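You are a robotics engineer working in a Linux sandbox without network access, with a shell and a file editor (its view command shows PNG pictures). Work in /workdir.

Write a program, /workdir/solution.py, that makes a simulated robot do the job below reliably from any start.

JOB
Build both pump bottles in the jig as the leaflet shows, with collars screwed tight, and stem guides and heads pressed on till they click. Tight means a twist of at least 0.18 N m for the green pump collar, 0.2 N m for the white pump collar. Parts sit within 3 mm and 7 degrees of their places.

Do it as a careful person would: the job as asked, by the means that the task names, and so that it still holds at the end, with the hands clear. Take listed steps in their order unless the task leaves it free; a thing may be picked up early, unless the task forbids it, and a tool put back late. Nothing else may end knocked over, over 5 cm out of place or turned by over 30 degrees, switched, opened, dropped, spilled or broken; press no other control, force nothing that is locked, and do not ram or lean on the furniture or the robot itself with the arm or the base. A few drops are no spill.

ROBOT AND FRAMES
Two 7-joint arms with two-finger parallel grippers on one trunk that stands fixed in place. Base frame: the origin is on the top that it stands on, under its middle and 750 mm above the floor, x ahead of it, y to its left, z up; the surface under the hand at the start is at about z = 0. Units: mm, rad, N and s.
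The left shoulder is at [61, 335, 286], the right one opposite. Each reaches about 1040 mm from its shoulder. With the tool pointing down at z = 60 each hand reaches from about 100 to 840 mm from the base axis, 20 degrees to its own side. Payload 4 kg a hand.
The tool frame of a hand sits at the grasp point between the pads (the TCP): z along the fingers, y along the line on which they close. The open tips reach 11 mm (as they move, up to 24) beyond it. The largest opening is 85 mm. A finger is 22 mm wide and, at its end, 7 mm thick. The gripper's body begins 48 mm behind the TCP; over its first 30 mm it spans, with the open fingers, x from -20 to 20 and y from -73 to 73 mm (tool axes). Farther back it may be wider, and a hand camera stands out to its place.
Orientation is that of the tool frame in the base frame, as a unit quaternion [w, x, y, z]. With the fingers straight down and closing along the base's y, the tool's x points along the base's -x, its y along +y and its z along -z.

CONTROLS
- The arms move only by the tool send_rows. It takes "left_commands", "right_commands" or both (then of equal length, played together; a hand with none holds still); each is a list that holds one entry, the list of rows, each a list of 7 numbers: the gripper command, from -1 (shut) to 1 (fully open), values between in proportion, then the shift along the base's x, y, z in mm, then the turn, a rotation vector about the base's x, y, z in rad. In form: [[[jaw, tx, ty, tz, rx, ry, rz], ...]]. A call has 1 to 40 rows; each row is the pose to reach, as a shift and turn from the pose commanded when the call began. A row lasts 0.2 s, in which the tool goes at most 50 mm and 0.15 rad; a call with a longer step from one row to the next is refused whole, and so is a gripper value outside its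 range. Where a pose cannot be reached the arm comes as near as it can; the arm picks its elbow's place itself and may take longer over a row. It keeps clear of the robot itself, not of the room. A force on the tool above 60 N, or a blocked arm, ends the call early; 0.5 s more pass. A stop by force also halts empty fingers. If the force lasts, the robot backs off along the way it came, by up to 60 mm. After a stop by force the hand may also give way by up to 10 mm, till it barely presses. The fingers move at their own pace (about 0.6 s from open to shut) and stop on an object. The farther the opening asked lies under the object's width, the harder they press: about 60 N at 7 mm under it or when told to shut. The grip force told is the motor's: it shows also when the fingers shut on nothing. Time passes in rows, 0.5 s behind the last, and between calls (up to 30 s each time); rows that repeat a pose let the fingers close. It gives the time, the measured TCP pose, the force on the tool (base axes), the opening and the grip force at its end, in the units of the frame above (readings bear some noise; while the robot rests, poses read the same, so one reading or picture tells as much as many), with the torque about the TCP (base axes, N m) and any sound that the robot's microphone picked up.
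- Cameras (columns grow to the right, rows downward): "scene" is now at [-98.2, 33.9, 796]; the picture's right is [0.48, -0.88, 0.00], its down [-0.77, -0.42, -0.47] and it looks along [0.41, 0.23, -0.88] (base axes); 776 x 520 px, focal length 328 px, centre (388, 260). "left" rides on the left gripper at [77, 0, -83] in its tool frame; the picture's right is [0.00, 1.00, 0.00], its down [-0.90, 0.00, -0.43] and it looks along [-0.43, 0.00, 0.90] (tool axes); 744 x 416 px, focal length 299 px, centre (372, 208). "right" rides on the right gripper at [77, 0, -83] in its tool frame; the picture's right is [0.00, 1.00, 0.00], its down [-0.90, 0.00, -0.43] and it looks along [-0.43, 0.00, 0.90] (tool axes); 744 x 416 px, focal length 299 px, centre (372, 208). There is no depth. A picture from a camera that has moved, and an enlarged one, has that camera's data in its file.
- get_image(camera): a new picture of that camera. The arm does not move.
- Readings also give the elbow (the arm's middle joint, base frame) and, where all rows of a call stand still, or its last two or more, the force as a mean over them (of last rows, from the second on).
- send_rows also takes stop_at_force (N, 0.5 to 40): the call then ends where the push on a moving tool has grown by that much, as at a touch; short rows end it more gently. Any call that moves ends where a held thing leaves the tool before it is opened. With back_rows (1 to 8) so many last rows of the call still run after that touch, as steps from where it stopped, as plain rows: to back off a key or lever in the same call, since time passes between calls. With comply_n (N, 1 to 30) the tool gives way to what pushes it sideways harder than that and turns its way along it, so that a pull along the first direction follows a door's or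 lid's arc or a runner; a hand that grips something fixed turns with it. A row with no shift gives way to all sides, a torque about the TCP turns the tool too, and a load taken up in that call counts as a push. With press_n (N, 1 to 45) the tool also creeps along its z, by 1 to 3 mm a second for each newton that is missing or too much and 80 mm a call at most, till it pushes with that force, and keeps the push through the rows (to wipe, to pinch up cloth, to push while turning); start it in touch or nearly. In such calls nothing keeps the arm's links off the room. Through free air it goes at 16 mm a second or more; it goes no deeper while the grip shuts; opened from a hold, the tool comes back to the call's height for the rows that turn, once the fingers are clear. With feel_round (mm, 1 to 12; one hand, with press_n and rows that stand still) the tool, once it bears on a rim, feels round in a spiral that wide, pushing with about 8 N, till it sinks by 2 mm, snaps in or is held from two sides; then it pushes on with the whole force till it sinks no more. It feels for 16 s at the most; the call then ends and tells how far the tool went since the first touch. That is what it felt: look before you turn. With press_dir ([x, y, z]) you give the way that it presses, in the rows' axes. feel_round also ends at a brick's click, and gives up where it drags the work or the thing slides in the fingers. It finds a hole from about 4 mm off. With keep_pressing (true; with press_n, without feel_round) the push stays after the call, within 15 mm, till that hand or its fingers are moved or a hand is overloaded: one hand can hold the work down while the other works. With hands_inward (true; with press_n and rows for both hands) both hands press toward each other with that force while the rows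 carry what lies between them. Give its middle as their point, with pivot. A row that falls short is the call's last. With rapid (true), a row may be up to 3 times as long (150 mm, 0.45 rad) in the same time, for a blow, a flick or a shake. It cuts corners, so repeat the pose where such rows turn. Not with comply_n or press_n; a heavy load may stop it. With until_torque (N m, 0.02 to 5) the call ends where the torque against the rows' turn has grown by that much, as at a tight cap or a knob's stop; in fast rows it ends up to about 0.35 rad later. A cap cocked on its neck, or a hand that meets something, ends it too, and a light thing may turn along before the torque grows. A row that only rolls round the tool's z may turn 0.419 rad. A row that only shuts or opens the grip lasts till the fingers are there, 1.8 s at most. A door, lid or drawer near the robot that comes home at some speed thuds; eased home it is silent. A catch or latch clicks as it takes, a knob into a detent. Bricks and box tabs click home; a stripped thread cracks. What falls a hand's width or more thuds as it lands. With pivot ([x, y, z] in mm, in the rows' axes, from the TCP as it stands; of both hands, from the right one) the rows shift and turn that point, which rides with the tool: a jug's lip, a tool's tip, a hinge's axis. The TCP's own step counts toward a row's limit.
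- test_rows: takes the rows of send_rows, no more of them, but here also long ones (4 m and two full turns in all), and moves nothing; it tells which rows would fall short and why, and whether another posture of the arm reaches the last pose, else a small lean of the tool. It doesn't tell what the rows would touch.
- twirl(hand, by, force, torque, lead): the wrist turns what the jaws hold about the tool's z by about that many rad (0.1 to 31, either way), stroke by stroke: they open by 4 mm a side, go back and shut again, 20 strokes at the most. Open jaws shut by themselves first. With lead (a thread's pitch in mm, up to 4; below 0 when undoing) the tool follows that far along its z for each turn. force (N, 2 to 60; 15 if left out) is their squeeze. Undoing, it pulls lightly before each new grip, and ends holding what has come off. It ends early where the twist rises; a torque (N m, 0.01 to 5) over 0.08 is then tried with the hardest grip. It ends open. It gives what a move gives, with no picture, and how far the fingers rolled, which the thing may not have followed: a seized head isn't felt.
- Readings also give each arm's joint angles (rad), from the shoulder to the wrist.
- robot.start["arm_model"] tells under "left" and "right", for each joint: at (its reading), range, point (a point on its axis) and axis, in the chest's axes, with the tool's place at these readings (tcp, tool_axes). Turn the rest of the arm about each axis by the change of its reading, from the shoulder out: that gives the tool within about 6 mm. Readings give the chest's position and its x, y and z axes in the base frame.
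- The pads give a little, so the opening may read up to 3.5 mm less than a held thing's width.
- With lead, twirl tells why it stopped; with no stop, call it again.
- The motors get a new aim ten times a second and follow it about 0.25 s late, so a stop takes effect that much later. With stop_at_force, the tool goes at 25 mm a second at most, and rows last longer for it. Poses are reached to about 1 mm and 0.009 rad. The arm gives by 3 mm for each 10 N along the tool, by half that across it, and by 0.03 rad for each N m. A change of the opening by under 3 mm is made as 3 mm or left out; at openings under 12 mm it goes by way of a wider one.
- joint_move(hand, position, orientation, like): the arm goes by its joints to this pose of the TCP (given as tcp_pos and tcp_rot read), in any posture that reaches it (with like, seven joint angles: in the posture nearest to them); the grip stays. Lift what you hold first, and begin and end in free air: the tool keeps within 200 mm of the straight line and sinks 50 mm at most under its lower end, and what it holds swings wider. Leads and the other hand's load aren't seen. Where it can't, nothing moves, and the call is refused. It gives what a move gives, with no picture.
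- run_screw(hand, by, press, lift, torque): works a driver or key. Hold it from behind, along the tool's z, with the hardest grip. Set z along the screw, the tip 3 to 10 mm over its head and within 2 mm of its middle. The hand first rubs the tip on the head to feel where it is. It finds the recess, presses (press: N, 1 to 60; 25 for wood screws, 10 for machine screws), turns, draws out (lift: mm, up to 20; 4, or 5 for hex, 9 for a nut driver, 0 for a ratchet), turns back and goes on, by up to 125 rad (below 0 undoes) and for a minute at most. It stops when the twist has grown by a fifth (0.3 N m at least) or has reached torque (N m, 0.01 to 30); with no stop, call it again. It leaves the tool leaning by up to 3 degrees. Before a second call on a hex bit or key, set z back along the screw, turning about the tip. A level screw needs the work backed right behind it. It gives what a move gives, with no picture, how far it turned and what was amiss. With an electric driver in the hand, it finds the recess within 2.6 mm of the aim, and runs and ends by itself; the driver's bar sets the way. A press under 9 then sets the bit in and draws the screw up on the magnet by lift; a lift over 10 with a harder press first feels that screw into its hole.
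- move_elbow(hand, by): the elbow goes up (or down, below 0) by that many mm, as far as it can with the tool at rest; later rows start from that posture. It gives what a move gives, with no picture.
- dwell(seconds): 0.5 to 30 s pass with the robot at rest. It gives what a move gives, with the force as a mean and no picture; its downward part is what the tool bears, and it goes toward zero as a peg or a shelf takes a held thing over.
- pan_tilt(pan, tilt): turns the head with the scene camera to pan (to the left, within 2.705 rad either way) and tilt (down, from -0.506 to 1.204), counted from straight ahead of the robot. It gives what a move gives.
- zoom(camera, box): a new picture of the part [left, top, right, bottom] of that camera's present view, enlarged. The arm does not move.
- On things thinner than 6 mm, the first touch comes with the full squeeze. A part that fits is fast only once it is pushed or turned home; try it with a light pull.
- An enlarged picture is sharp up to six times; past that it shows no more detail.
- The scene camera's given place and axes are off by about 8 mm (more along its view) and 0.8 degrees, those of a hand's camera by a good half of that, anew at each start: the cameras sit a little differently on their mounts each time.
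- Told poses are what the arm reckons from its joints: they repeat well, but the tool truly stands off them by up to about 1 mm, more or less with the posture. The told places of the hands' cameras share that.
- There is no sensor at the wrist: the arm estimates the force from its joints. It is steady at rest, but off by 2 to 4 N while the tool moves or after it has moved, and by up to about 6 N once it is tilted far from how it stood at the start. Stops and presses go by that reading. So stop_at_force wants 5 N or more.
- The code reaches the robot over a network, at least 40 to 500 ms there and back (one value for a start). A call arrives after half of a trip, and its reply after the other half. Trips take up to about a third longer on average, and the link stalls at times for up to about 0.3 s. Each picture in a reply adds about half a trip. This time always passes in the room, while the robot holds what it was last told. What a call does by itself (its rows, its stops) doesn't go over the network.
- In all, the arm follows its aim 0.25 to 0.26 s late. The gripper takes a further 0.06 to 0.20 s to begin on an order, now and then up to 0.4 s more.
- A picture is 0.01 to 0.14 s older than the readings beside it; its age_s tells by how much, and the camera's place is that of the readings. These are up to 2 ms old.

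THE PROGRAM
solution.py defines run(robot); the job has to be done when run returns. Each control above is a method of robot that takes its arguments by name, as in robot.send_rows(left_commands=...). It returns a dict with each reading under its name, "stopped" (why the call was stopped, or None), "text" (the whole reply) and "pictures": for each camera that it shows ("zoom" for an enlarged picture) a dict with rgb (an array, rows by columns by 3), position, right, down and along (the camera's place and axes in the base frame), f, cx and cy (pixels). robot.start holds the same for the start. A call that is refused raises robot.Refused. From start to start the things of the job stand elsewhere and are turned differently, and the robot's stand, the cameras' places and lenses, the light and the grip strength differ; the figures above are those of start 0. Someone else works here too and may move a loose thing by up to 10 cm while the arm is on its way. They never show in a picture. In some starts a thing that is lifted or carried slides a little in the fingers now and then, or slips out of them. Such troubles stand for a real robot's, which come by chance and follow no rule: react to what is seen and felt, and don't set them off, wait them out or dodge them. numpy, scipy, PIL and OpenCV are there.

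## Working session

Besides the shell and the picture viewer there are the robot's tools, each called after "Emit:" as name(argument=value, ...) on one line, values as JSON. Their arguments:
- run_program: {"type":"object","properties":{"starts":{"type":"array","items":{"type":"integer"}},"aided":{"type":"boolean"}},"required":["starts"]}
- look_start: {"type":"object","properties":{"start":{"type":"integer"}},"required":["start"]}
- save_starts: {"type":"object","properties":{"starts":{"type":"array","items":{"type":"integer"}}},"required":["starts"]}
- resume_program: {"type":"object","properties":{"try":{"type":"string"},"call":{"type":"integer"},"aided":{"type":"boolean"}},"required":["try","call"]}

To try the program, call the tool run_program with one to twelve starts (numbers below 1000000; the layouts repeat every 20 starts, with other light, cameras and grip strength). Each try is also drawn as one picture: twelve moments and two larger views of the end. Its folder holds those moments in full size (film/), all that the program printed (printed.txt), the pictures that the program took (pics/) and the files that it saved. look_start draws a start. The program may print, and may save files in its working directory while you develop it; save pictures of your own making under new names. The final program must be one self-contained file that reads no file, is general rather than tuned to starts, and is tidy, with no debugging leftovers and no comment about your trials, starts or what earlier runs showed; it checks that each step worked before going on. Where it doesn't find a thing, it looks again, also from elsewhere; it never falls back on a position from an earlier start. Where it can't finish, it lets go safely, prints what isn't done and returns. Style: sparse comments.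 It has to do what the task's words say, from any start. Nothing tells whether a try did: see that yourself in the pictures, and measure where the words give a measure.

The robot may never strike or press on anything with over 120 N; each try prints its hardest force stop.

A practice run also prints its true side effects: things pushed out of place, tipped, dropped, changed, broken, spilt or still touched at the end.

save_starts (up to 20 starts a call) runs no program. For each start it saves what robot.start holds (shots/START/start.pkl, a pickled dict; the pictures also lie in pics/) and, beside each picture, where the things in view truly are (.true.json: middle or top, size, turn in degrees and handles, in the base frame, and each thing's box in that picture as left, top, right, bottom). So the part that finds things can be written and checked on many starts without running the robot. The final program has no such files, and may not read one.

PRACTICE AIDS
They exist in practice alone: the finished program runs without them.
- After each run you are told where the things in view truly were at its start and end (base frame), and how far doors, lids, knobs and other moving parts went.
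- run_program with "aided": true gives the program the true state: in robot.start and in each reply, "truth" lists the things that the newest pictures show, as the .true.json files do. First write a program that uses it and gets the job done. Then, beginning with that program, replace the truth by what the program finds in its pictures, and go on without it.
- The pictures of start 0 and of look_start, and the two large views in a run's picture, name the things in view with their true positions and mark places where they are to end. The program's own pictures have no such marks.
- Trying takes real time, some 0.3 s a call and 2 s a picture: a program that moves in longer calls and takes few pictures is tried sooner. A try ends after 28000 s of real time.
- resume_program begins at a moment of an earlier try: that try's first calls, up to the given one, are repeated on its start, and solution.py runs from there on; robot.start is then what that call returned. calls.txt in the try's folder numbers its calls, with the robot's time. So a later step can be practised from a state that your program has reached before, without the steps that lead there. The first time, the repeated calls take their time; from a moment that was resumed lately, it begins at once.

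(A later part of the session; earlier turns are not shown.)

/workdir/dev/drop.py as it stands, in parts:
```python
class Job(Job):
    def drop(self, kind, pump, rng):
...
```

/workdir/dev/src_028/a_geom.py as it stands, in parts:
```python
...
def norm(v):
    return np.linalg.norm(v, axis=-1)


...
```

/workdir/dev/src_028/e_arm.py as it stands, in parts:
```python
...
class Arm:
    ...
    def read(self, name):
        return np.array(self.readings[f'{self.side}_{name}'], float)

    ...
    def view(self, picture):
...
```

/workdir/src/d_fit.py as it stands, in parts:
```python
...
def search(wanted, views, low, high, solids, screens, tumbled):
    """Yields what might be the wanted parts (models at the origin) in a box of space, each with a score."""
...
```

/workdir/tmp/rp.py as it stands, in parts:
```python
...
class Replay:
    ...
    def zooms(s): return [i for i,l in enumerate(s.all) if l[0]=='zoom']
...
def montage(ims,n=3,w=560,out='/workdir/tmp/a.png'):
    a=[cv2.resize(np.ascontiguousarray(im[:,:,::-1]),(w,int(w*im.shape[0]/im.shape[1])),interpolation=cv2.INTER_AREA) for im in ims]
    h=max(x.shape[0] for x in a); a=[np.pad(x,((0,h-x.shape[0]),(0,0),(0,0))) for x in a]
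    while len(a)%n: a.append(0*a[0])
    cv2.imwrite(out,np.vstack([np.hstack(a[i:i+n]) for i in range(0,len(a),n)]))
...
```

```bash
cd /workdir && cat > tmp/dl.sh <<'E'
# condensed drop log
for d in runs/$1_*; do echo "== ${d: -3}"; sed -n '/DROP/,$p' $d/out.txt | grep -v "TEXT.*stopped in row.*asked\|in hand\|   gap\|TROUBLE $\|BALLVIEWS\|set down\|ball \[\|board \[\|REFETCH\|RESULT.*True\|thud" | sed 's/^\[\([0-9]*\) [0-9]*s\]/\1/; s/np.float64//g; s/  */ /g; s/\[ /[/g; s/ \]/]/g; s/\.[0-9][0-9]*\([] ]\)/&/g' | awk '/DROP/{printf "\n%s",substr($0,1,index($0,"]")); drop=1; next} /take/{sub(/ [0-9.]* \[.*\] /," "); sub(/take .* (left|right) /,"take "); printf " | %s",$0; next} {printf " | %s",$0}' | cut -c1-${2:-700}; echo; done
E
bash tmp/dl.sh 029; tail -25 runs/029_start216/out.txt | cut -c1-150 | grep -v "TEXT"
```

```text
== 216

49 DROP green head [452.7 23.73 77.72] | 62 found green head [456.56 39.6 16.11] [0.82 0.56 0.15] 0.8 | 62 shove green head 2.2113293359686135 left [[0.71 -0.71 0.] |  [0.28 0.28 -0.92]] | 78 found green head [495.95 52.11 22.26] [0.01 0.03 -1.] 0.91 | 78 shove green head 0.217463036760455 right [[0.26 0.97 0.] |  [0. 0. -1.]] | 92 found green head [523.43 136.04 21.18] [-0.03 0.01 -1.] 0.86 | 92 shove green head 0.0 left [[-0.26 0.97 0.] |  [0. 0. -1.]] | 116 found green head [490.45 231.75 2.88] [0.42 -0.79 0.44] 0.61 | 121 take cost 3.7 slant 1.08 0.73 | something lies under the green head | 137 refused it found no way there; nothing moved | 150 take cost 0.3 slant 0.00 0.99
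156 DROP green collar [334.8 185.23 159.22] | 167 found green collar [371.01 190.11 19.82] [0.02 -0.03 -1.] 0.91 | 167 shove green collar 0.0 right [[0.26 0.97 0.] |  [0. 0. -1.]] | 182 found green collar [395.21 274.79 0.01] [-0. 0. 1.] 0.85 | 187 take cost 0.8 slant 0.20 0.81 | 205 take cost 1.0 slant 0.00 0.99
211 DROP white guide [272.48 11.8 159.12] | 224 found white guide [271.4 12.05 6.01] [-0. 0. 1.] 0.64 | 229 take cost 1.1 slant 0.00 0.84 | 247 take cost 0.2 slant 0.00 0.92
253 DROP piston [328.89 236.73 158.61] | 265 found piston [393.21 237.63 7.02] [0.99 0.03 -0.14] 0.84 | the piston cannot be gripped | 276 found piston [324.08 54.96 6.] [-0. -0. 1.] 0.71 | 281 take cost 0.2 slant 0.00 0.92 | 299 take cost 0.2 slant 0.00 0.81
305 DROP spring [336.96 67.54 158.71] | 316 found spring [336.31 66.7 5.5] [-0. -0. 1.] 0.59 | 321 take cost 0.3 slant 0.00 0.63 | 341 take cost 1.6 slant 0.00 0.83
347 DROP chamber [436.96 411.46 118.57] | 358 found chamber [437.52 411.83 14.98] [-0. 0. 1.] 0.73 | 363 take cost 1.0 slant 0.00 0.81 | 381 take cost 0.4 slant 0.00 0.85
387 DROP brown bottle [378.54 489.71 129.67] | 398 found brown bottle [379.5 490.05 6.02] [-0. 0. 1.] 0.53 | 403 take cost 0.5 slant 0.00 0.66 | something lies under the brown bottle | something lies under the brown bottle | something lies under the brown bottle | something lies under the brown bottle | 441 RESULT bottle False
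448 DROP brown bottle [391.08 51.28 5.49] | 452 RESULT ball crash Traceback (most recent call last): |  File "solution.py", line 2126, in build |  for c in (self.last_seen[kind], self.jig + SMALL_PARTS): |  ~~~~~~~~~~~~~~^^^^^^ | KeyError: Kind(name='ball', pieces=[array([[0.87, 0. , 0.09], |  [0.87, 0.11, 0.09], |  [0.84, 0.23, 0.09], |  ..., |  [0.81, -0.33, 8.71], |  [0.84, -0.23, 8.71], |  [0.87, -0.11, 8.71]], shape=(432, 3))], rods=[(0, 8.8, 4.4)], width=8.8, levels=(2,), top=8.8, slants=(0,), entry=146, rest=84.6, seat=84.6, mouth=0.0) | 
456 DROP brown bottle [390.58 51.82 92.28] | 460 RESULT ball crash Traceback (most recent call last): |  File "solution.py", line 2126, in build |  for c in (self.last_seen[kind], self.jig + SMALL_PARTS): |  ~~~~~~~~~~~~~~^^^^^^ | KeyError: Kind(name='ball', pieces=[array([[0.87, 0. , 0.09], |  [0.87, 0.11, 0.09], |  [0.84, 0.23, 0.09], |  ..., |  [0.81, -0.33, 8.71], |  [0.84, -0.23, 8.71], |  [0.87, -0.11, 8.71]], shape=(432, 3))], rods=[(0, 8.8, 4.4)], width=8.8, levels=(2,), top=8.8, slants=(0,), entry=146, rest=84.6, seat=84.6, mouth=0.0) |  | Both pumps are built. | 470 cpu 156

== 217

49 DROP white head [452.25 85.48 149.61] | 61 found white head [460.21 131.19 7.53] [-0.76 0.6 0.25] 0.77 | 61 shove white head 3.8169284041037566 left [[-0.97 0.26 0.] |  [-0.1 -0.38 -0.92]] | 77 gone white guide [390.7 117.23 6.01] | 77 found white head [383.76 147.84 7.28] [-0.6 -0.71 0.36] 0.71 | 77 found white guide [372.22 115.89 11.81] [-0.92 -0.4 -0.] 0.46 | the white head cannot be gripped | 88 found white head [384.03 147.53 7.59] [-0.61 -0.72 0.34] 0.57 | the white head cannot be gripped | 141 RESULT head hopeless the white head cannot be found | 148 take cost 0.9 slant 0.20 0.98
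154 DROP green collar [334.21 -14.3 158.44] | 165 found green collar [311.27 -120.97 0.02] [-0. 0. 1.] 0.87 | 171 take cost 6.2 slant 0.20 0.78 | something lies under the green collar | 198 take cost 0.9 slant 0.00 1.0
204 DROP green guide [372.99 57.28 83.8] | 217 found green guide [372.46 57.1 5.99] [0. 0. 1.] 0.81 | 222 take cost 1.1 slant 0.00 0.99 | 240 take cost 0.3 slant 0.00 0.95
246 DROP piston [337.58 53.49 115.2] | 258 found piston [339.03 53.36 6.] [0. -0. 1.] 0.74 | 263 take cost 0.3 slant 0.00 0.95 | 281 take cost 0.2 slant 0.00 0.84
287 DROP spring [284.16 119.62 158.31] | 298 found spring [283.91 118.72 5.5] [0. -0. 1.] 0.69 | 303 take cost 0.2 slant 0.00 0.66 | 322 take cost 1.8 slant 0.00 0.77
328 DROP chamber [429.21 482.67 117.5] | 339 found chamber [429.61 482.38 15.] [-0. -0. 1.] 0.78 | 344 take cost 1.1 slant 0.00 0.86 | 363 take cost 0.4 slant 0.00 0.63
369 DROP brown bottle [334.52 491.58 141.65] | 380 found brown bottle [334.01 488.83 6.01] [-0. 0. 1.] 0.71 | 385 take cost 0.5 slant 0.00 0.69 | something lies under the brown bottle | 413 take cost 2.4 slant 0.00 0.74 | 448 take cost 2.0 slant 0.00 0.61 | Both pumps are built. | 475 cpu 485

== 218

48 DROP white head [445.33 105.66 102.71] | 61 found white head [439.02 176.95 22.88] [0.02 -0.13 -0.99] 0.88 | 61 shove white head 0.3356181368408159 left [[0.87 0.5 0.] |  [0. 0. -1.]] | 76 found white head [537.63 196.04 20.82] [-0.02 -0.08 -1.] 0.9 | the white head cannot be gripped | 87 found white head [537.94 194.89 21.29] [-0.01 -0.07 -1.] 0.74 | the white head cannot be gripped | 97 found white head [537.99 195.06 21.03] [-0. -0.07 -1.] 0.59 | the white head cannot be gripped | 116 found white head [536.8 193.64 22.34] [-0. -0.03 -1.] 0.45 | 116 shove white head 0.7999999999999999 right [[-0.26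 0.97 0.] |  [0.38 0.1 -0.92]] | 131 found white head [512.42 269.9 20.27] [-0.02 -0.08 -1
145 DROP green collar [344.92 54.08 47.31] | 158 found green collar [345.29 55.92 6.01] [-0. -0. 1.] 0.8 | 163 take cost 1.2 slant 0.00 0.99 | 181 take cost 2.1 slant 0.25 1.0 | 198 take cost 1.5 slant 0.20 0.99
204 DROP green guide [262.35 129. 158.57] | 215 found green guide [264.06 137.43 14.17] [0.03 -0.41 -0.91] 0.91 | the green guide cannot be gripped | 225 found green guide [264.01 137.54 14.49] [0.03 -0.42 -0.91] 0.76 | the green guide cannot be gripped | 235 found green guide [263.99 137.6 15.22] [0.04 -0.41 -0.91] 0.61 | the green guide cannot be gripped | 245 found green guide [264.01 137.66 14.97] [0.03 -0.41 -0.91] 0.46 | the green guide cannot be gripped | 245 RESULT guide False | 252 take cost 0.2 slant 0.00 0.96
258 DROP piston [345.54 123.95 159.21] | 269 found piston [271.82 125.34 15.33] [0.99 0.04 -0.11] 0.7 | 274 take cost 7.8 slant 1.32 0.91 | 292 take cost 0.1 slant 0.00 0.81
298 DROP spring [452.4 -27.55 83.1] | 310 found spring [452.57 -27.34 -0.5] [-0. 0. 1.] 0.84 | 315 take cost 0.1 slant 0.00 0.82 | 334 take cost 1.6 slant 0.00 0.87
340 DROP chamber [411.28 476.58 154.52] | 351 found chamber [411.2 475.91 15.] [0. -0. 1.] 0.77 | 356 take cost 1.0 slant 0.00 0.86 | 374 take cost 0.9 slant 0.00 0.67
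380 DROP blue bottle [306.93 343.97 158.63] | 391 found blue bottle [303.87 364.51 29.] [0.03 1. 0.] 0.54 | the blue bottle cannot be gripped | 441 RESULT bottle hopeless the blue bottle cannot be found | 448 take cost 2.0 slant 0.00 0.79 | 484 take cost 2.0 slant 0.00 0.66 | Both pumps are built. | 511 cpu 453

== 219

48 DROP white head [434.35 96.77 158.41] | 95 found white head [413.34 99. 11.77] [0.84 0.14 0.53] 0.45 | the white head cannot be gripped | 148 RESULT head hopeless the white head cannot be found | 155 take cost 0.3 slant 0.00 0.98
161 DROP green collar [371.9 24.17 111.71] | 173 found green collar [372.27 24.08 5.99] [0. -0. 1.] 0.82 | 178 take cost 0.3 slant 0.00 0.98 | 196 take cost 1.0 slant 0.00 0.98 | the fingers met something on their way to the green guide | 206 take cost 1.0 slant 0.00 0.94
212 DROP green guide [408.88 82.72 113.6] | 224 found green guide [409.34 82.51 5.99] [0. 0. 1.] 0.81 | 229 take cost 1.0 slant 0.00 0.99 | the fingers met something on their way to the green guide | 239 take cost 1.1 slant 0.00 0.98 | 257 take cost 0.1 slant 0.00 0.94
263 DROP piston [314.56 156.43 159.11] | 274 gone piston [322.29 57.48 6.] | 274 found piston [347.73 43.06 16.37] [0.91 -0.39 -0.15] 0.83 | 282 found piston [315.6 31.17 15.78] [-0.99 0.08 -0.14] 0.86 | 287 take cost 5.0 slant 1.32 0.96 | 305 take cost 0.2 slant 0.00 0.78
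311 DROP spring [293.24 192.82 158.5] | 324 found spring [298.59 44.47 31.92] [-0.93 -0.02 -0.37] 0.46 | 329 take cost 3.1 slant 0.80 0.33 | the spring is not where it was | 384 found spring [514.92 -200.44 6.8] [-1. -0.01 0.] 0.54 | the spring cannot be gripped | 421 found spring [278.79 67.16 5.5] [0. 0. 1.] 0.47 | 426 take cost 0.2 slant 0.00 0.76 | 445 take cost 1.6 slant 0.00 0.87
451 DROP chamber [389.47 477.91 118.99] | 462 found chamber [390.33 477.5 15.] [-0. -0. 1.] 0.76 | 467 take cost 1.0 slant 0.00 0.87 | 485 take cost 0.7 slant 0.00 0.72
491 DROP brown bottle [256.45 339.99 158.53] | 502 gone blue bottle [237.49 424.34 6.04] | 502 found blue bottle [224.1 456.45 6.05] [0. -0. 1.] 0.66 | 502 found brown bottle [269.27 365.37 28.96] [0.15 0.99 0.] 0.63 | 506 TEXT send_rows ['the left forearm leant on something, up to 13 N'] | 507 take cost 7.8 slant 1.32 0.63 | 508 TEXT send_rows ['the left forearm leant on something, up to 6 N'] | 526 take cost 2.0 slant 0.00 0.76 | 561 take cost 2.0 slant 0.00 0.63 | Both pumps are built. | 588 cpu 521

== 229

49 DROP green head [322.93 36.44 62.98] | 62 found green head [288.05 67.41 28.41] [0.13 0.34 -0.93] 0.78 | the green head cannot be gripped | 72 found green head [295.19 70.27 -0.36] [-0.33 0.13 0.93] 0.67 | the green head cannot be gripped | 82 found green head [295.08 71.1 -0.29] [-0.33 0.09 0.94] 0.49 | the green head cannot be gripped | 92 found green head [287.86 67.62 29.69] [0.14 0.32 -0.94] 0.59 | the green head cannot be gripped | 92 RESULT head False | 99 take cost 0.3 slant 0.00 0.99
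105 DROP green collar [316.59 182.44 158.98] | 117 found green collar [316.62 182.58 32.01] [-0. 0. 1.] 0.97 | 122 take cost 0.3 slant 0.00 0.99 | 140 take cost 4.1 slant 0.50 0.98 | 158 take cost 1.8 slant 0.00 0.99
164 DROP green guide [437.07 310.83 48.84] | 176 found green guide [436.5 312.01 0.01] [0. -0. 1.] 0.83 | 181 take cost 1.5 slant 0.00 0.99 | 199 take cost 0.1 slant 0.00 0.92
205 DROP piston [359.49 127.96 80.4] | 218 found piston [360.94 146.93 10.71] [-0.01 0.99 -0.12] 0.83 | 223 take cost 6.5 slant 1.57 0.99 | 241 take cost 0.2 slant 0.00 0.8
247 DROP spring [230.55 57.89 115.21] | 259 found spring [230.45 59.18 5.5] [-0. 0. 1.] 0.49 | 264 take cost 0.2 slant 0.00 0.82 | 283 take cost 1.8 slant 0.00 0.83
289 DROP chamber [344.87 383.96 158.71] | 301 found chamber [415.64 403.21 9.88] [-0.9 -0.43 0.04] 0.65 | the chamber cannot be gripped | 311 found chamber [429.11 419.56 15.] [0. -0. 1.] 0.72 | 316 take cost 1.1 slant 0.00 0.86 | 334 take cost 0.6 slant 0.00 0.56
340 DROP brown bottle [276.98 307.88 159.4] | 351 found brown bottle [285.02 234.07 61.06] [-0.04 1. -0.] 0.51 | the left hand did not get through (it fell short) | the left hand did not get through (it fell short) | the left hand did not get through (it fell short) | the left hand did not get through (it fell short) | 376 RESULT bottle False | 384 take cost 2.2 slant 0.00 0.57 | 419 take cost 2.0 slant 0.00 0.7 | Both pumps are built. | 446 cpu 146

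== 235

48 DROP white head [327.61 103.56 139.69] | 61 found white head [309.29 102.79 8.11] [-0.32 0.68 0.66] 0.6 | 66 take cost 14.7 slant 0.50 0.6 | the white head is not between the fingers | 83 found white head [319. 105.58 7.43] [-0.66 0.41 0.63] 0.48 | the white head cannot be gripped | 93 found white head [322.29 107.61 14.03] [-0.94 0.28 0.18] 0.47 | the white head cannot be gripped | 147 RESULT head hopeless the white head cannot be found | 154 take cost 0.9 slant 0.00 0.99
160 DROP white collar [243.46 44.78 159.02] | 171 found white collar [243.59 44.58 6.02] [0. 0. 1.] 0.8 | 176 take cost 0.3 slant 0.00 0.9 | 194 take cost 2.3 slant 0.25 0.98 | the white guide is not between the fingers | 209 found white guide [470.15 159.41 0.] [-0. 0. 1.] 0.91 | 214 take cost 1.6 slant 0.20 1.0
220 DROP white guide [469.3 159.92 133.01] | 232 found white guide [464.73 142.76 0.01] [0. -0. 1.] 0.92 | 237 take cost 2.8 slant 0.20 0.95 | 255 take cost 0.3 slant 0.00 0.95
261 DROP piston [292.1 90.98 159.01] | 272 found piston [267.91 158.46 5.94] [0.61 -0.79 0.02] 0.74 | the piston cannot be gripped | 282 found piston [377.19 15.55 6.] [0. -0. 1.] 0.69 | 287 take cost 0.2 slant 0.00 0.95 | 305 take cost 0.2 slant 0.00 0.69
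311 DROP spring [249.16 161.69 157.91] | 322 found spring [250.46 129.51 12.8] [0.03 -1. 0.] 0.71 | 327 take cost 2.9 slant 1.32 0.74 | 347 take cost 1.8 slant 0.00 0.83
353 DROP chamber [323.62 404.85 158.29] | 364 found chamber [364.18 369.85 7.11] [-1. -0.06 0.04] 0.5 | the chamber cannot be gripped | 374 found chamber [345.58 410.93 15.] [-0. 0. 1.] 0.73 | 379 take cost 1.1 slant 0.00 0.82 | 384 TEXT send_rows ['stopped in row 4 (left hand): the held thing left the tool; the commanded pose is now the measured one'] | the chamber is not between the fingers | 395 found chamber [345.67 410.8 14.99] [-0. -0. 1.] 0.57 | 400 take cost 1.1 slant 0.00 0.82 | 418 take cost 0.8 slant 0.25 0.67
424 DROP brown bottle [261.9 354.32 159.89] | 435 gone blue bottle [232.13 414.57 6.09] | 435 found blue bottle [221.28 437.73 6.02] [-0. 0. 1.] 0.47 | 443 found brown bottle [224.71 347.17 67.98] [-0.86 0.06 -0.5] 0.49 | the brown bottle cannot be gripped | 493 RESULT bottle hopeless the brown bottle cannot be found | 500 take cost 2.0 slant 0.00 0.77 | the left hand did not get through (stopped in row 3 (left hand): the held thing left the tool; the commanded pose is now the measured one) | the ball cannot be gripped | 529 RESULT ball hopeless the ball cannot be found | Both pumps are built. | 532 cpu 491

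KeyError: Kind(name='ball', pieces=[array([[ 0.87,  0.  ,  0.09],
       [ 0.87,  0.11,  0.09],
       [ 0.84,  0.23,  0.09],
       ...,
       [ 0.81, -0.33,  8.71],
       [ 0.84, -0.23,  8.71],
       [ 0.87, -0.11,  8.71]], shape=(432, 3))], rods=[(0, 8.8, 4.4)], width=8.8, levels=(2,), top=8.8, slants=(0,), entry=146, rest=84.6, seat=84.6, 

[456 1130s] DROP brown bottle [390.58  51.82  92.28] [-0.  0.  1.]
[460 1136s] RESULT ball crash Traceback (most recent call last):
  File "solution.py", line 2126, in build
    for c in (self.last_seen[kind], self.jig + SMALL_PARTS):
              ~~~~~~~~~~~~~~^^^^^^
KeyError: Kind(name='ball', pieces=[array([[ 0.87,  0.  ,  0.09],
       [ 0.87,  0.11,  0.09],
       [ 0.84,  0.23,  0.09],
       ...,
       [ 0.81, -0.33,  8.71],
       [ 0.84, -0.23,  8.71],
       [ 0.87, -0.11,  8.71]], shape=(432, 3))], rods=[(0, 8.8, 4.4)], width=8.8, levels=(2,), top=8.8, slants=(0,), entry=146, rest=84.6, seat=84.6, 

Both pumps are built.
[464 1141s]    in hand False [ 0.5 -0.5  0. ] 0.91 [ 0.26 -0.01 -0.13  0.    0.    0.  ]
[467 1150s]    set down brown bottle [198.84 -50.75  -0.39] [198.86 -50.69   0.  ] [0. 0. 1.]
[470 1157s] cpu 156
```

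```bash
cd /workdir && cat > tmp/dt.py <<'E'
# truth of dropped parts at each 'found'
import pickle,glob,sys,re,numpy as np
for d in sorted(glob.glob('runs/%s_*'%sys.argv[1])):
    L=pickle.load(open(d+'/log.pkl','rb')); txt=open(d+'/out.txt').read(); txt=txt[txt.index('DROP') if 'DROP' in txt else 0:]
    last=None
    for m in re.finditer(r'\[(\d+) \d+s\] found ([a-z ]+) \[(.*?)\] \[(.*?)\] (\S+)',txt):
        w=m.group(2).split()
        if w[-1] not in sys.argv[2:]: continue
        i=int(m.group(1)); p=np.array(m.group(3).split(),float); a=np.array(m.group(4).split(),float)
        T=[t for l in L[i-8:i] if not isinstance(l[2],str) for t in l[2].get('truth') or [] if all(x in t['name'] for x in w) and t['centre'][0]<620]
        if not T: print(d[-3:],i,w,'no truth'); continue
        t=min(T,key=lambda t:np.linalg.norm(p-t['centre']))
        s=f"{t['centre']} tilt {t['tilt']} yaw {t['yaw']}"
        print(d[-3:],i,' '.join(w),p.round(),'tilt %.0f'%np.degrees(np.arccos(np.clip(a[2],-1,1))),m.group(5),'| same' if s==last else '| '+s); last=s
E
python3 tmp/dt.py 029 head; python3 tmp/dt.py 029 collar guide | grep -v "tilt 0 .*tilt 0 "; python3 tmp/dt.py 029 piston chamber bottle | grep -v "tilt 0 .*tilt 0 "; grep -B3 "something lies\|met something" runs/029_*/out.txt | grep -v "in hand\|REFET\|^--\|TROUBLE" | sed 's/runs.029_start//; s/.out.txt//' | cut -c1-210 | head -40
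```

```text
216 62 green head [457.  40.  16.] tilt 81 0.8 | [461.0, 55.0, 14.0] tilt 80 yaw -57.0
216 78 green head [496.  52.  22.] tilt 180 0.91 | [495.0, 64.0, 11.0] tilt 178 yaw -81.0
216 92 green head [523. 136.  21.] tilt 180 0.86 | [521.0, 147.0, 11.0] tilt 178 yaw -71.0
216 116 green head [490. 232.   3.] tilt 64 0.61 | [494.0, 232.0, 11.0] tilt 178 yaw -62.0
217 61 white head [460. 131.   8.] tilt 76 0.77 | [444.0, 128.0, 10.0] tilt 80 yaw 52.0
217 77 white head [384. 148.   7.] tilt 69 0.71 | [387.0, 131.0, 11.0] tilt 80 yaw 141.0
217 88 white head [384. 148.   8.] tilt 70 0.57 | same
218 61 white head [439. 177.  23.] tilt 172 0.88 | [440.0, 164.0, 13.0] tilt 172 yaw 96.0
218 76 white head [538. 196.  21.] tilt 180 0.9 | [528.0, 186.0, 11.0] tilt 178 yaw 45.0
218 87 white head [538. 195.  21.] tilt 180 0.74 | same
218 97 white head [538. 195.  21.] tilt 180 0.59 | same
218 116 white head [537. 194.  22.] tilt 180 0.45 | same
218 131 white head [512. 270.  20.] tilt 180 0.87 | [506.0, 258.0, 11.0] tilt 178 yaw 64.0
219 95 white head [413.  99.  12.] tilt 58 0.45 | [432.0, 110.0, 13.0] tilt 80 yaw -125.0
229 62 green head [288.  67.  28.] tilt 158 0.78 | [278.0, 71.0, 18.0] tilt 156 yaw -1.0
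229 72 green head [295.  70.  -0.] tilt 22 0.67 | same
229 82 green head [295.  71.  -0.] tilt 20 0.49 | same
229 92 green head [288.  68.  30.] tilt 160 0.59 | same
235 61 white head [309. 103.   8.] tilt 49 0.6 | [313.0, 119.0, 12.0] tilt 80 yaw -131.0
235 83 white head [319. 106.   7.] tilt 51 0.48 | [314.0, 121.0, 12.0] tilt 80 yaw -103.0
235 93 white head [322. 108.  14.] tilt 80 0.47 | same
216 167 green collar [371. 190.  20.] tilt 180 0.91 | [373.0, 189.0, 9.0] tilt 180 yaw -67.0
216 182 green collar [395. 275.   0.] tilt 0 0.85 | [394.0, 275.0, 9.0] tilt 180 yaw -59.0
216 224 ['white', 'guide'] no truth
217 77 white guide [372. 116.  12.] tilt 90 0.46 | [371.0, 114.0, 12.0] tilt 0 yaw -95.0
217 165 green collar [ 311. -121.    0.] tilt 0 0.87 | [312.0, -121.0, 9.0] tilt 180 yaw -33.0
218 215 green guide [264. 137.  14.] tilt 156 0.91 | [264.0, 136.0, 10.0] tilt 25 yaw 79.0
218 225 green guide [264. 138.  14.] tilt 156 0.76 | same
218 235 green guide [264. 138.  15.] tilt 156 0.61 | same
218 245 green guide [264. 138.  15.] tilt 156 0.46 | same
216 265 ['piston'] no truth
216 276 ['piston'] no truth
216 358 ['chamber'] no truth
216 398 ['brown', 'bottle'] no truth
218 269 piston [272. 125.  15.] tilt 96 0.7 | [298.0, 127.0, 12.0] tilt 97 yaw -81.0
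218 391 blue bottle [304. 365.  29.] tilt 90 0.54 | [305.0, 425.0, 35.0] tilt 89 yaw 179.0
219 274 piston [348.  43.  16.] tilt 99 0.83 | [372.0, 33.0, 12.0] tilt 97 yaw -101.0
219 282 piston [316.  31.  16.] tilt 98 0.86 | [288.0, 34.0, 12.0] tilt 97 yaw -56.0
219 502 brown bottle [269. 365.  29.] tilt 90 0.63 | [280.0, 425.0, 35.0] tilt 89 yaw -8.0
229 218 piston [361. 147.  11.] tilt 97 0.83 | [361.0, 174.0, 6.0] tilt 97 yaw 174.0
229 301 chamber [416. 403.  10.] tilt 88 0.65 | [359.0, 376.0, 12.0] tilt 88 yaw -64.0
229 351 brown bottle [285. 234.  61.] tilt 90 0.51 | [284.0, 265.0, 63.0] tilt 69 yaw -5.0
235 272 piston [268. 158.   6.] tilt 89 0.74 | [285.0, 137.0, 9.0] tilt 87 yaw 36.0
235 364 chamber [364. 370.   7.] tilt 88 0.5 | [301.0, 366.0, 10.0] tilt 89 yaw 97.0
235 443 brown bottle [225. 347.  68.] tilt 120 0.49 | [165.0, 347.0, 28.0] tilt 90 yaw -114.0
216-[124 385s]    gap 22.0 44.7 [-9.23  0.01 23.9 ]
216-[131 404s]    set down green head [479.16 289.94  20.  ] [478.86 289.31   0.  ] [0. 0. 1.]
216:something lies under the green head
216-[414 1062s]    set down brown bottle [479.14 169.88  20.15] [478.86 169.31   0.  ] [0. 0. 1.]
216:something lies under the brown bottle
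216-[423 1076s]    set down brown bottle [479.1  169.39  19.8 ] [478.86 169.31   0.  ] [0. 0. 1.]
216:something lies under the brown bottle
216-[432 1090s]    set down brown bottle [478.75 169.32  19.87] [478.86 169.31   0.  ] [0. 0. 1.]
216:something lies under the brown bottle
216-[441 1104s]    set down brown bottle [479.36 169.33  19.37] [478.86 169.31   0.  ] [0. 0. 1.]
216:something lies under the brown bottle
217-[182 710s]    set down green collar [338.33 -89.77   9.38] [338.18 -90.09   0.  ] [0. 0. 1.]
217:something lies under the green collar
217-[397 1184s]    set down brown bottle [438.48 309.48  11.63] [438.18 309.91   0.  ] [0. 0. 1.]
217:something lies under the brown bottle
219-[189 794s]    set down green collar [437.69 210.06   0.81] [437.78 210.11   0.  ] [0. 0. 1.]
219-[191 798s] RESULT collar True
219-[196 806s] take green guide right cost 1.0 slant 0.00 36.6 [410.49  83.34   6.  ] [-1.96 -1.32  0.   -0.    0.   -0.  ] 0.98
219:the fingers met something on their way to the green guide
219-[213 838s]    TEXT send_rows ['heard: thud']
219-[224 868s] found green guide [409.34  82.51   5.99] [0. 0. 1.] 0.81
219-[229 882s] take green guide right cost 1.0 slant 0.00 36.6 [409.13  82.84   5.99] [-0.21  0.34  0.   -0.    0.   -0.  ] 0.99
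219:the fingers met something on their way to the green guide
```

```bash
cd /workdir && python3 - <<'E'
import pickle,numpy as np
np.set_printoptions(precision=1,suppress=True,linewidth=200)
for s,i in ((216,131),(216,414),(217,182),(217,397),(219,198),(219,231),(229,354),(229,360)):
    L=pickle.load(open(f'runs/029_start{s}/log.pkl','rb'))
    print('--',s,i)
    for k in range(i-3,i+(3 if s==229 else 0)):
        n,a,r=L[k]
        if n!='send_rows': continue
        h='left' if 'left_commands' in a else 'right'
        print(k,h,np.array(a[h+'_commands'][0][-1][1:]),len(a[h+'_commands'][0]),np.array(r[h+'_tcp_pos']),np.array(r[h+'_ft_force']),np.array(r[h+'_joint angles']),str(r['stopped'])[:110])
E
grep -h "leaflet" -o runs/029_start216/calls.txt | head -1; grep -n "^16\b\|start 16" -A22 tmp/all.txt | grep -i leaflet | head -2
```

```text
-- 216 131
128 right [19.  32.3  0.   0.3 -0.2  0. ] 4 [466.3 268.1 189.5] [ 1.2  0.3 -0.3] [ 0.9  0.9  0.   1.9  0.1 -1.1 -0. ] None
129 right [   0.     0.  -131.9    0.     0.     0. ] 6 [467.2 268.1  57.1] [2.1 0.1 0.7] [ 0.9  1.2 -0.   1.8  0.1 -1.3 -0. ] None
130 right [  0.   0. -34.   0.   0.   0.] 18 [467.2 268.8  47.5] [1.6 0.8 2.1] [ 0.9  1.3 -0.   1.8  0.1 -1.3  0. ] stopped in row 9 (right hand): the force on the tool changed by as much as was asked; the commanded pose now l
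-- 216 414
411 left [-22.6  39.    0.   -0.   -0.    0. ] 3 [478.5 170.6 289.1] [-0.5  0.9  0.2] [ 0.4  0.4  0.   1.5 -0.   1.3 -2.5] None
412 left [   0.    0. -129.    0.    0.    0.] 6 [478.3 170.3 160.1] [-0.3  0.3 -0.5] [ 0.4  0.5  0.   1.7 -0.   0.9 -2.4] None
413 left [  0.   0. -34.   0.   0.   0.] 18 [478.4 170.6 150.5] [-0.3  0.   0.5] [ 0.4  0.5  0.   1.7 -0.   0.9 -2.4] stopped in row 8 (left hand): the force on the tool changed by as much as was asked; the commanded pose now li
-- 217 182
179 left [-33.7 -19.3   0.   -0.1   0.2   0. ] 3 [347.1 -85.3 188.9] [-1.5  0.1  0.1] [ 0.7  0.6 -0.1  1.4 -0.4  1.2  2. ] None
180 left [   0.     0.  -136.1    0.     0.     0. ] 6 [347.2 -84.8  52.5] [-1.7  0.9  0.5] [ 0.7  0.8 -0.1  1.5 -0.4  0.9  2.1] None
181 left [  0.   0. -34.   0.   0.   0.] 19 [347.  -84.6  32. ] [-1.4  0.8  2. ] [ 0.7  0.9 -0.1  1.6 -0.4  0.9  2.1] stopped in row 14 (left hand): the force on the tool changed by as much as was asked; the commanded pose now l
-- 217 397
394 left [22.4 39.5  0.  -0.  -0.   0. ] 3 [439.  311.5 288.9] [-1.9 -1.2 -0.6] [ 0.1  0.2  0.   1.7 -0.   1.2 -1.1] None
395 left [   0.     0.  -128.8    0.     0.     0. ] 6 [438.6 310.8 160.7] [-2.   0.1 -0.2] [ 0.1  0.3  0.   2.  -0.   0.8 -1.1] None
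396 left [  0.   0. -34.   0.   0.   0.] 18 [438.8 310.8 142.3] [-1.7 -0.5  0.1] [ 0.1  0.4  0.   2.  -0.   0.8 -1.1] stopped in row 12 (left hand): the force on the tool changed by as much as was asked; the commanded pose now l
-- 219 198
196 right [ -2.   -1.3 -23.   -0.    0.   -0. ] 2 [410.6  83.6  65.5] [-1.9  1.7  0.9] [ 0.9  0.8  0.   1.5 -0.   0.9 -1.4] None
197 right [  0.  -0. -32.   0.   0.   0.] 12 [410.8  84.   52.9] [-2.2  2.2  3.3] [ 0.9  0.8  0.   1.5 -0.   0.8 -1.4] stopped in row 8 (right hand): the force on the tool changed by as much as was asked; the commanded pose now l
-- 219 231
229 right [ -0.2   0.3 -23.   -0.    0.   -0. ] 2 [408.8  83.   66. ] [-0.8  1.2  0.7] [ 0.8  0.8 -0.   1.5  0.   0.9  1.7] None
230 right [ -0.  -0. -32.   0.   0.   0.] 12 [409.4  83.9  53. ] [-1.2  1.4  2.9] [ 0.8  0.8 -0.1  1.5  0.   0.8  1.7] stopped in row 8 (right hand): the force on the tool changed by as much as was asked; the commanded pose now l
-- 229 354
351 left [0. 0. 0. 0. 0. 0.] 2 [245.  191.9 310.5] [2.7 1.7 0.9] [ 1.   0.  -0.   1.9  0.3  1.5 -2.7] None
354 left [  3.3 -79.9 -79.9   0.    0.    0. ] 5 [331.8 351.5 130.4] [-12.5  -1.5  53.5] [-0.1  0.7 -0.1  1.8  0.1  1.4  1.5] None
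-- 229 360
357 left [ 0.   0.  62.4  0.   0.   0. ] 4 [332.3 354.  176.1] [0.3 0.  2.2] [-0.1  0.7 -0.1  1.7  0.   1.6  1.6] None
358 left [0. 0. 0. 0. 0. 0.] 2 [332.3 354.  176. ] [0.2 0.  2.2] [-0.1  0.7 -0.1  1.7  0.   1.6  1.6] None
361 left [  3.3 -79.9 -79.9   0.    0.    0. ] 5 [332.5 355.7 130.2] [-10.4   4.5  51.7] [-0.1  0.7 -0.1  1.8  0.1  1.4  1.5] None
```

```bash
cd /workdir && cat > tmp/v1.py <<'E'
from tmp.rp import *
ims=[]
for a in sys.argv[1:]:
    run,i=a.split(':'); r=Replay(run); i=max(z for z in r.zooms() if z<=int(i)); v=r.view(i); im=v.rgb.copy()
    cv2.putText(im,'%s %d'%(run[-3:],i),(5,22),0,.7,(255,0,0),2); ims.append(im)
montage(ims,2 if len(ims)<5 else 3,640 if len(ims)<5 else 500)
E
python3 -m tmp.v1 029_start216:113 029_start216:115 029_start217:60 029_start219:60
```

```text
(no output)
```

View /workdir/tmp/a.png

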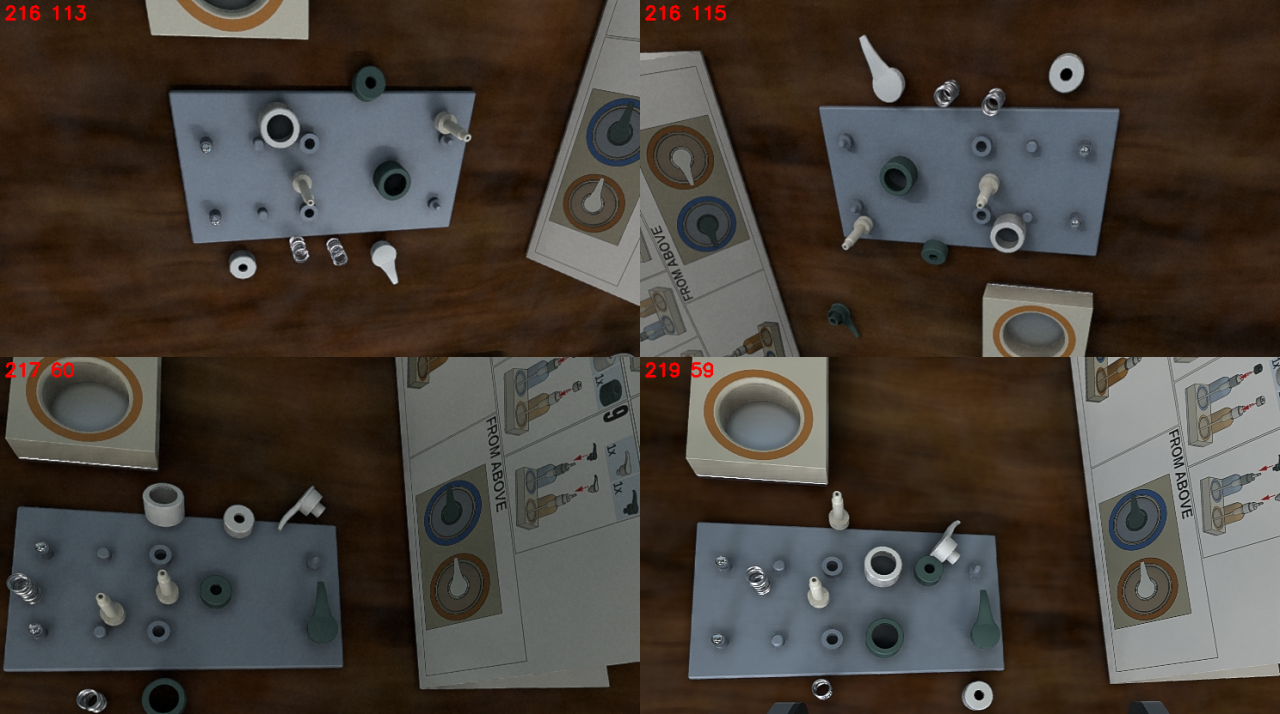

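```bash
cd /workdir
(export OMP_NUM_THREADS=1; python3 -m tmp.sv 029_start{216,217,218} > tmp/o1.txt 2>&1 & python3 -m tmp.sv 029_start{219,229,235} > tmp/o2.txt 2>&1; wait; cat tmp/o1.txt tmp/o2.txt)
python3 -m tmp.v1 029_start216:186 029_start217:170 029_start216:204 029_start218:162 029_start217:75 029_start218:391
```

```text
029_start216 16 27s blue bottle 1.8,-1.9 10/11 0.76 | brown bottle 3.3,-5.8 0/0 0.71
029_start217 16 26s white collar 0.8,0.8 22/23 0.82
029_start218 16 25s blue bottle 0.9,0.0 0/0 0.49
029_start219 16 27s 
029_start229 16 25s green guide 1.1,-1.1 26/26 0.86
029_start235 16 25s blue bottle 0.3,0.1 0/0 0.58 | white guide 0.9,-0.4 19/22 0.85
```

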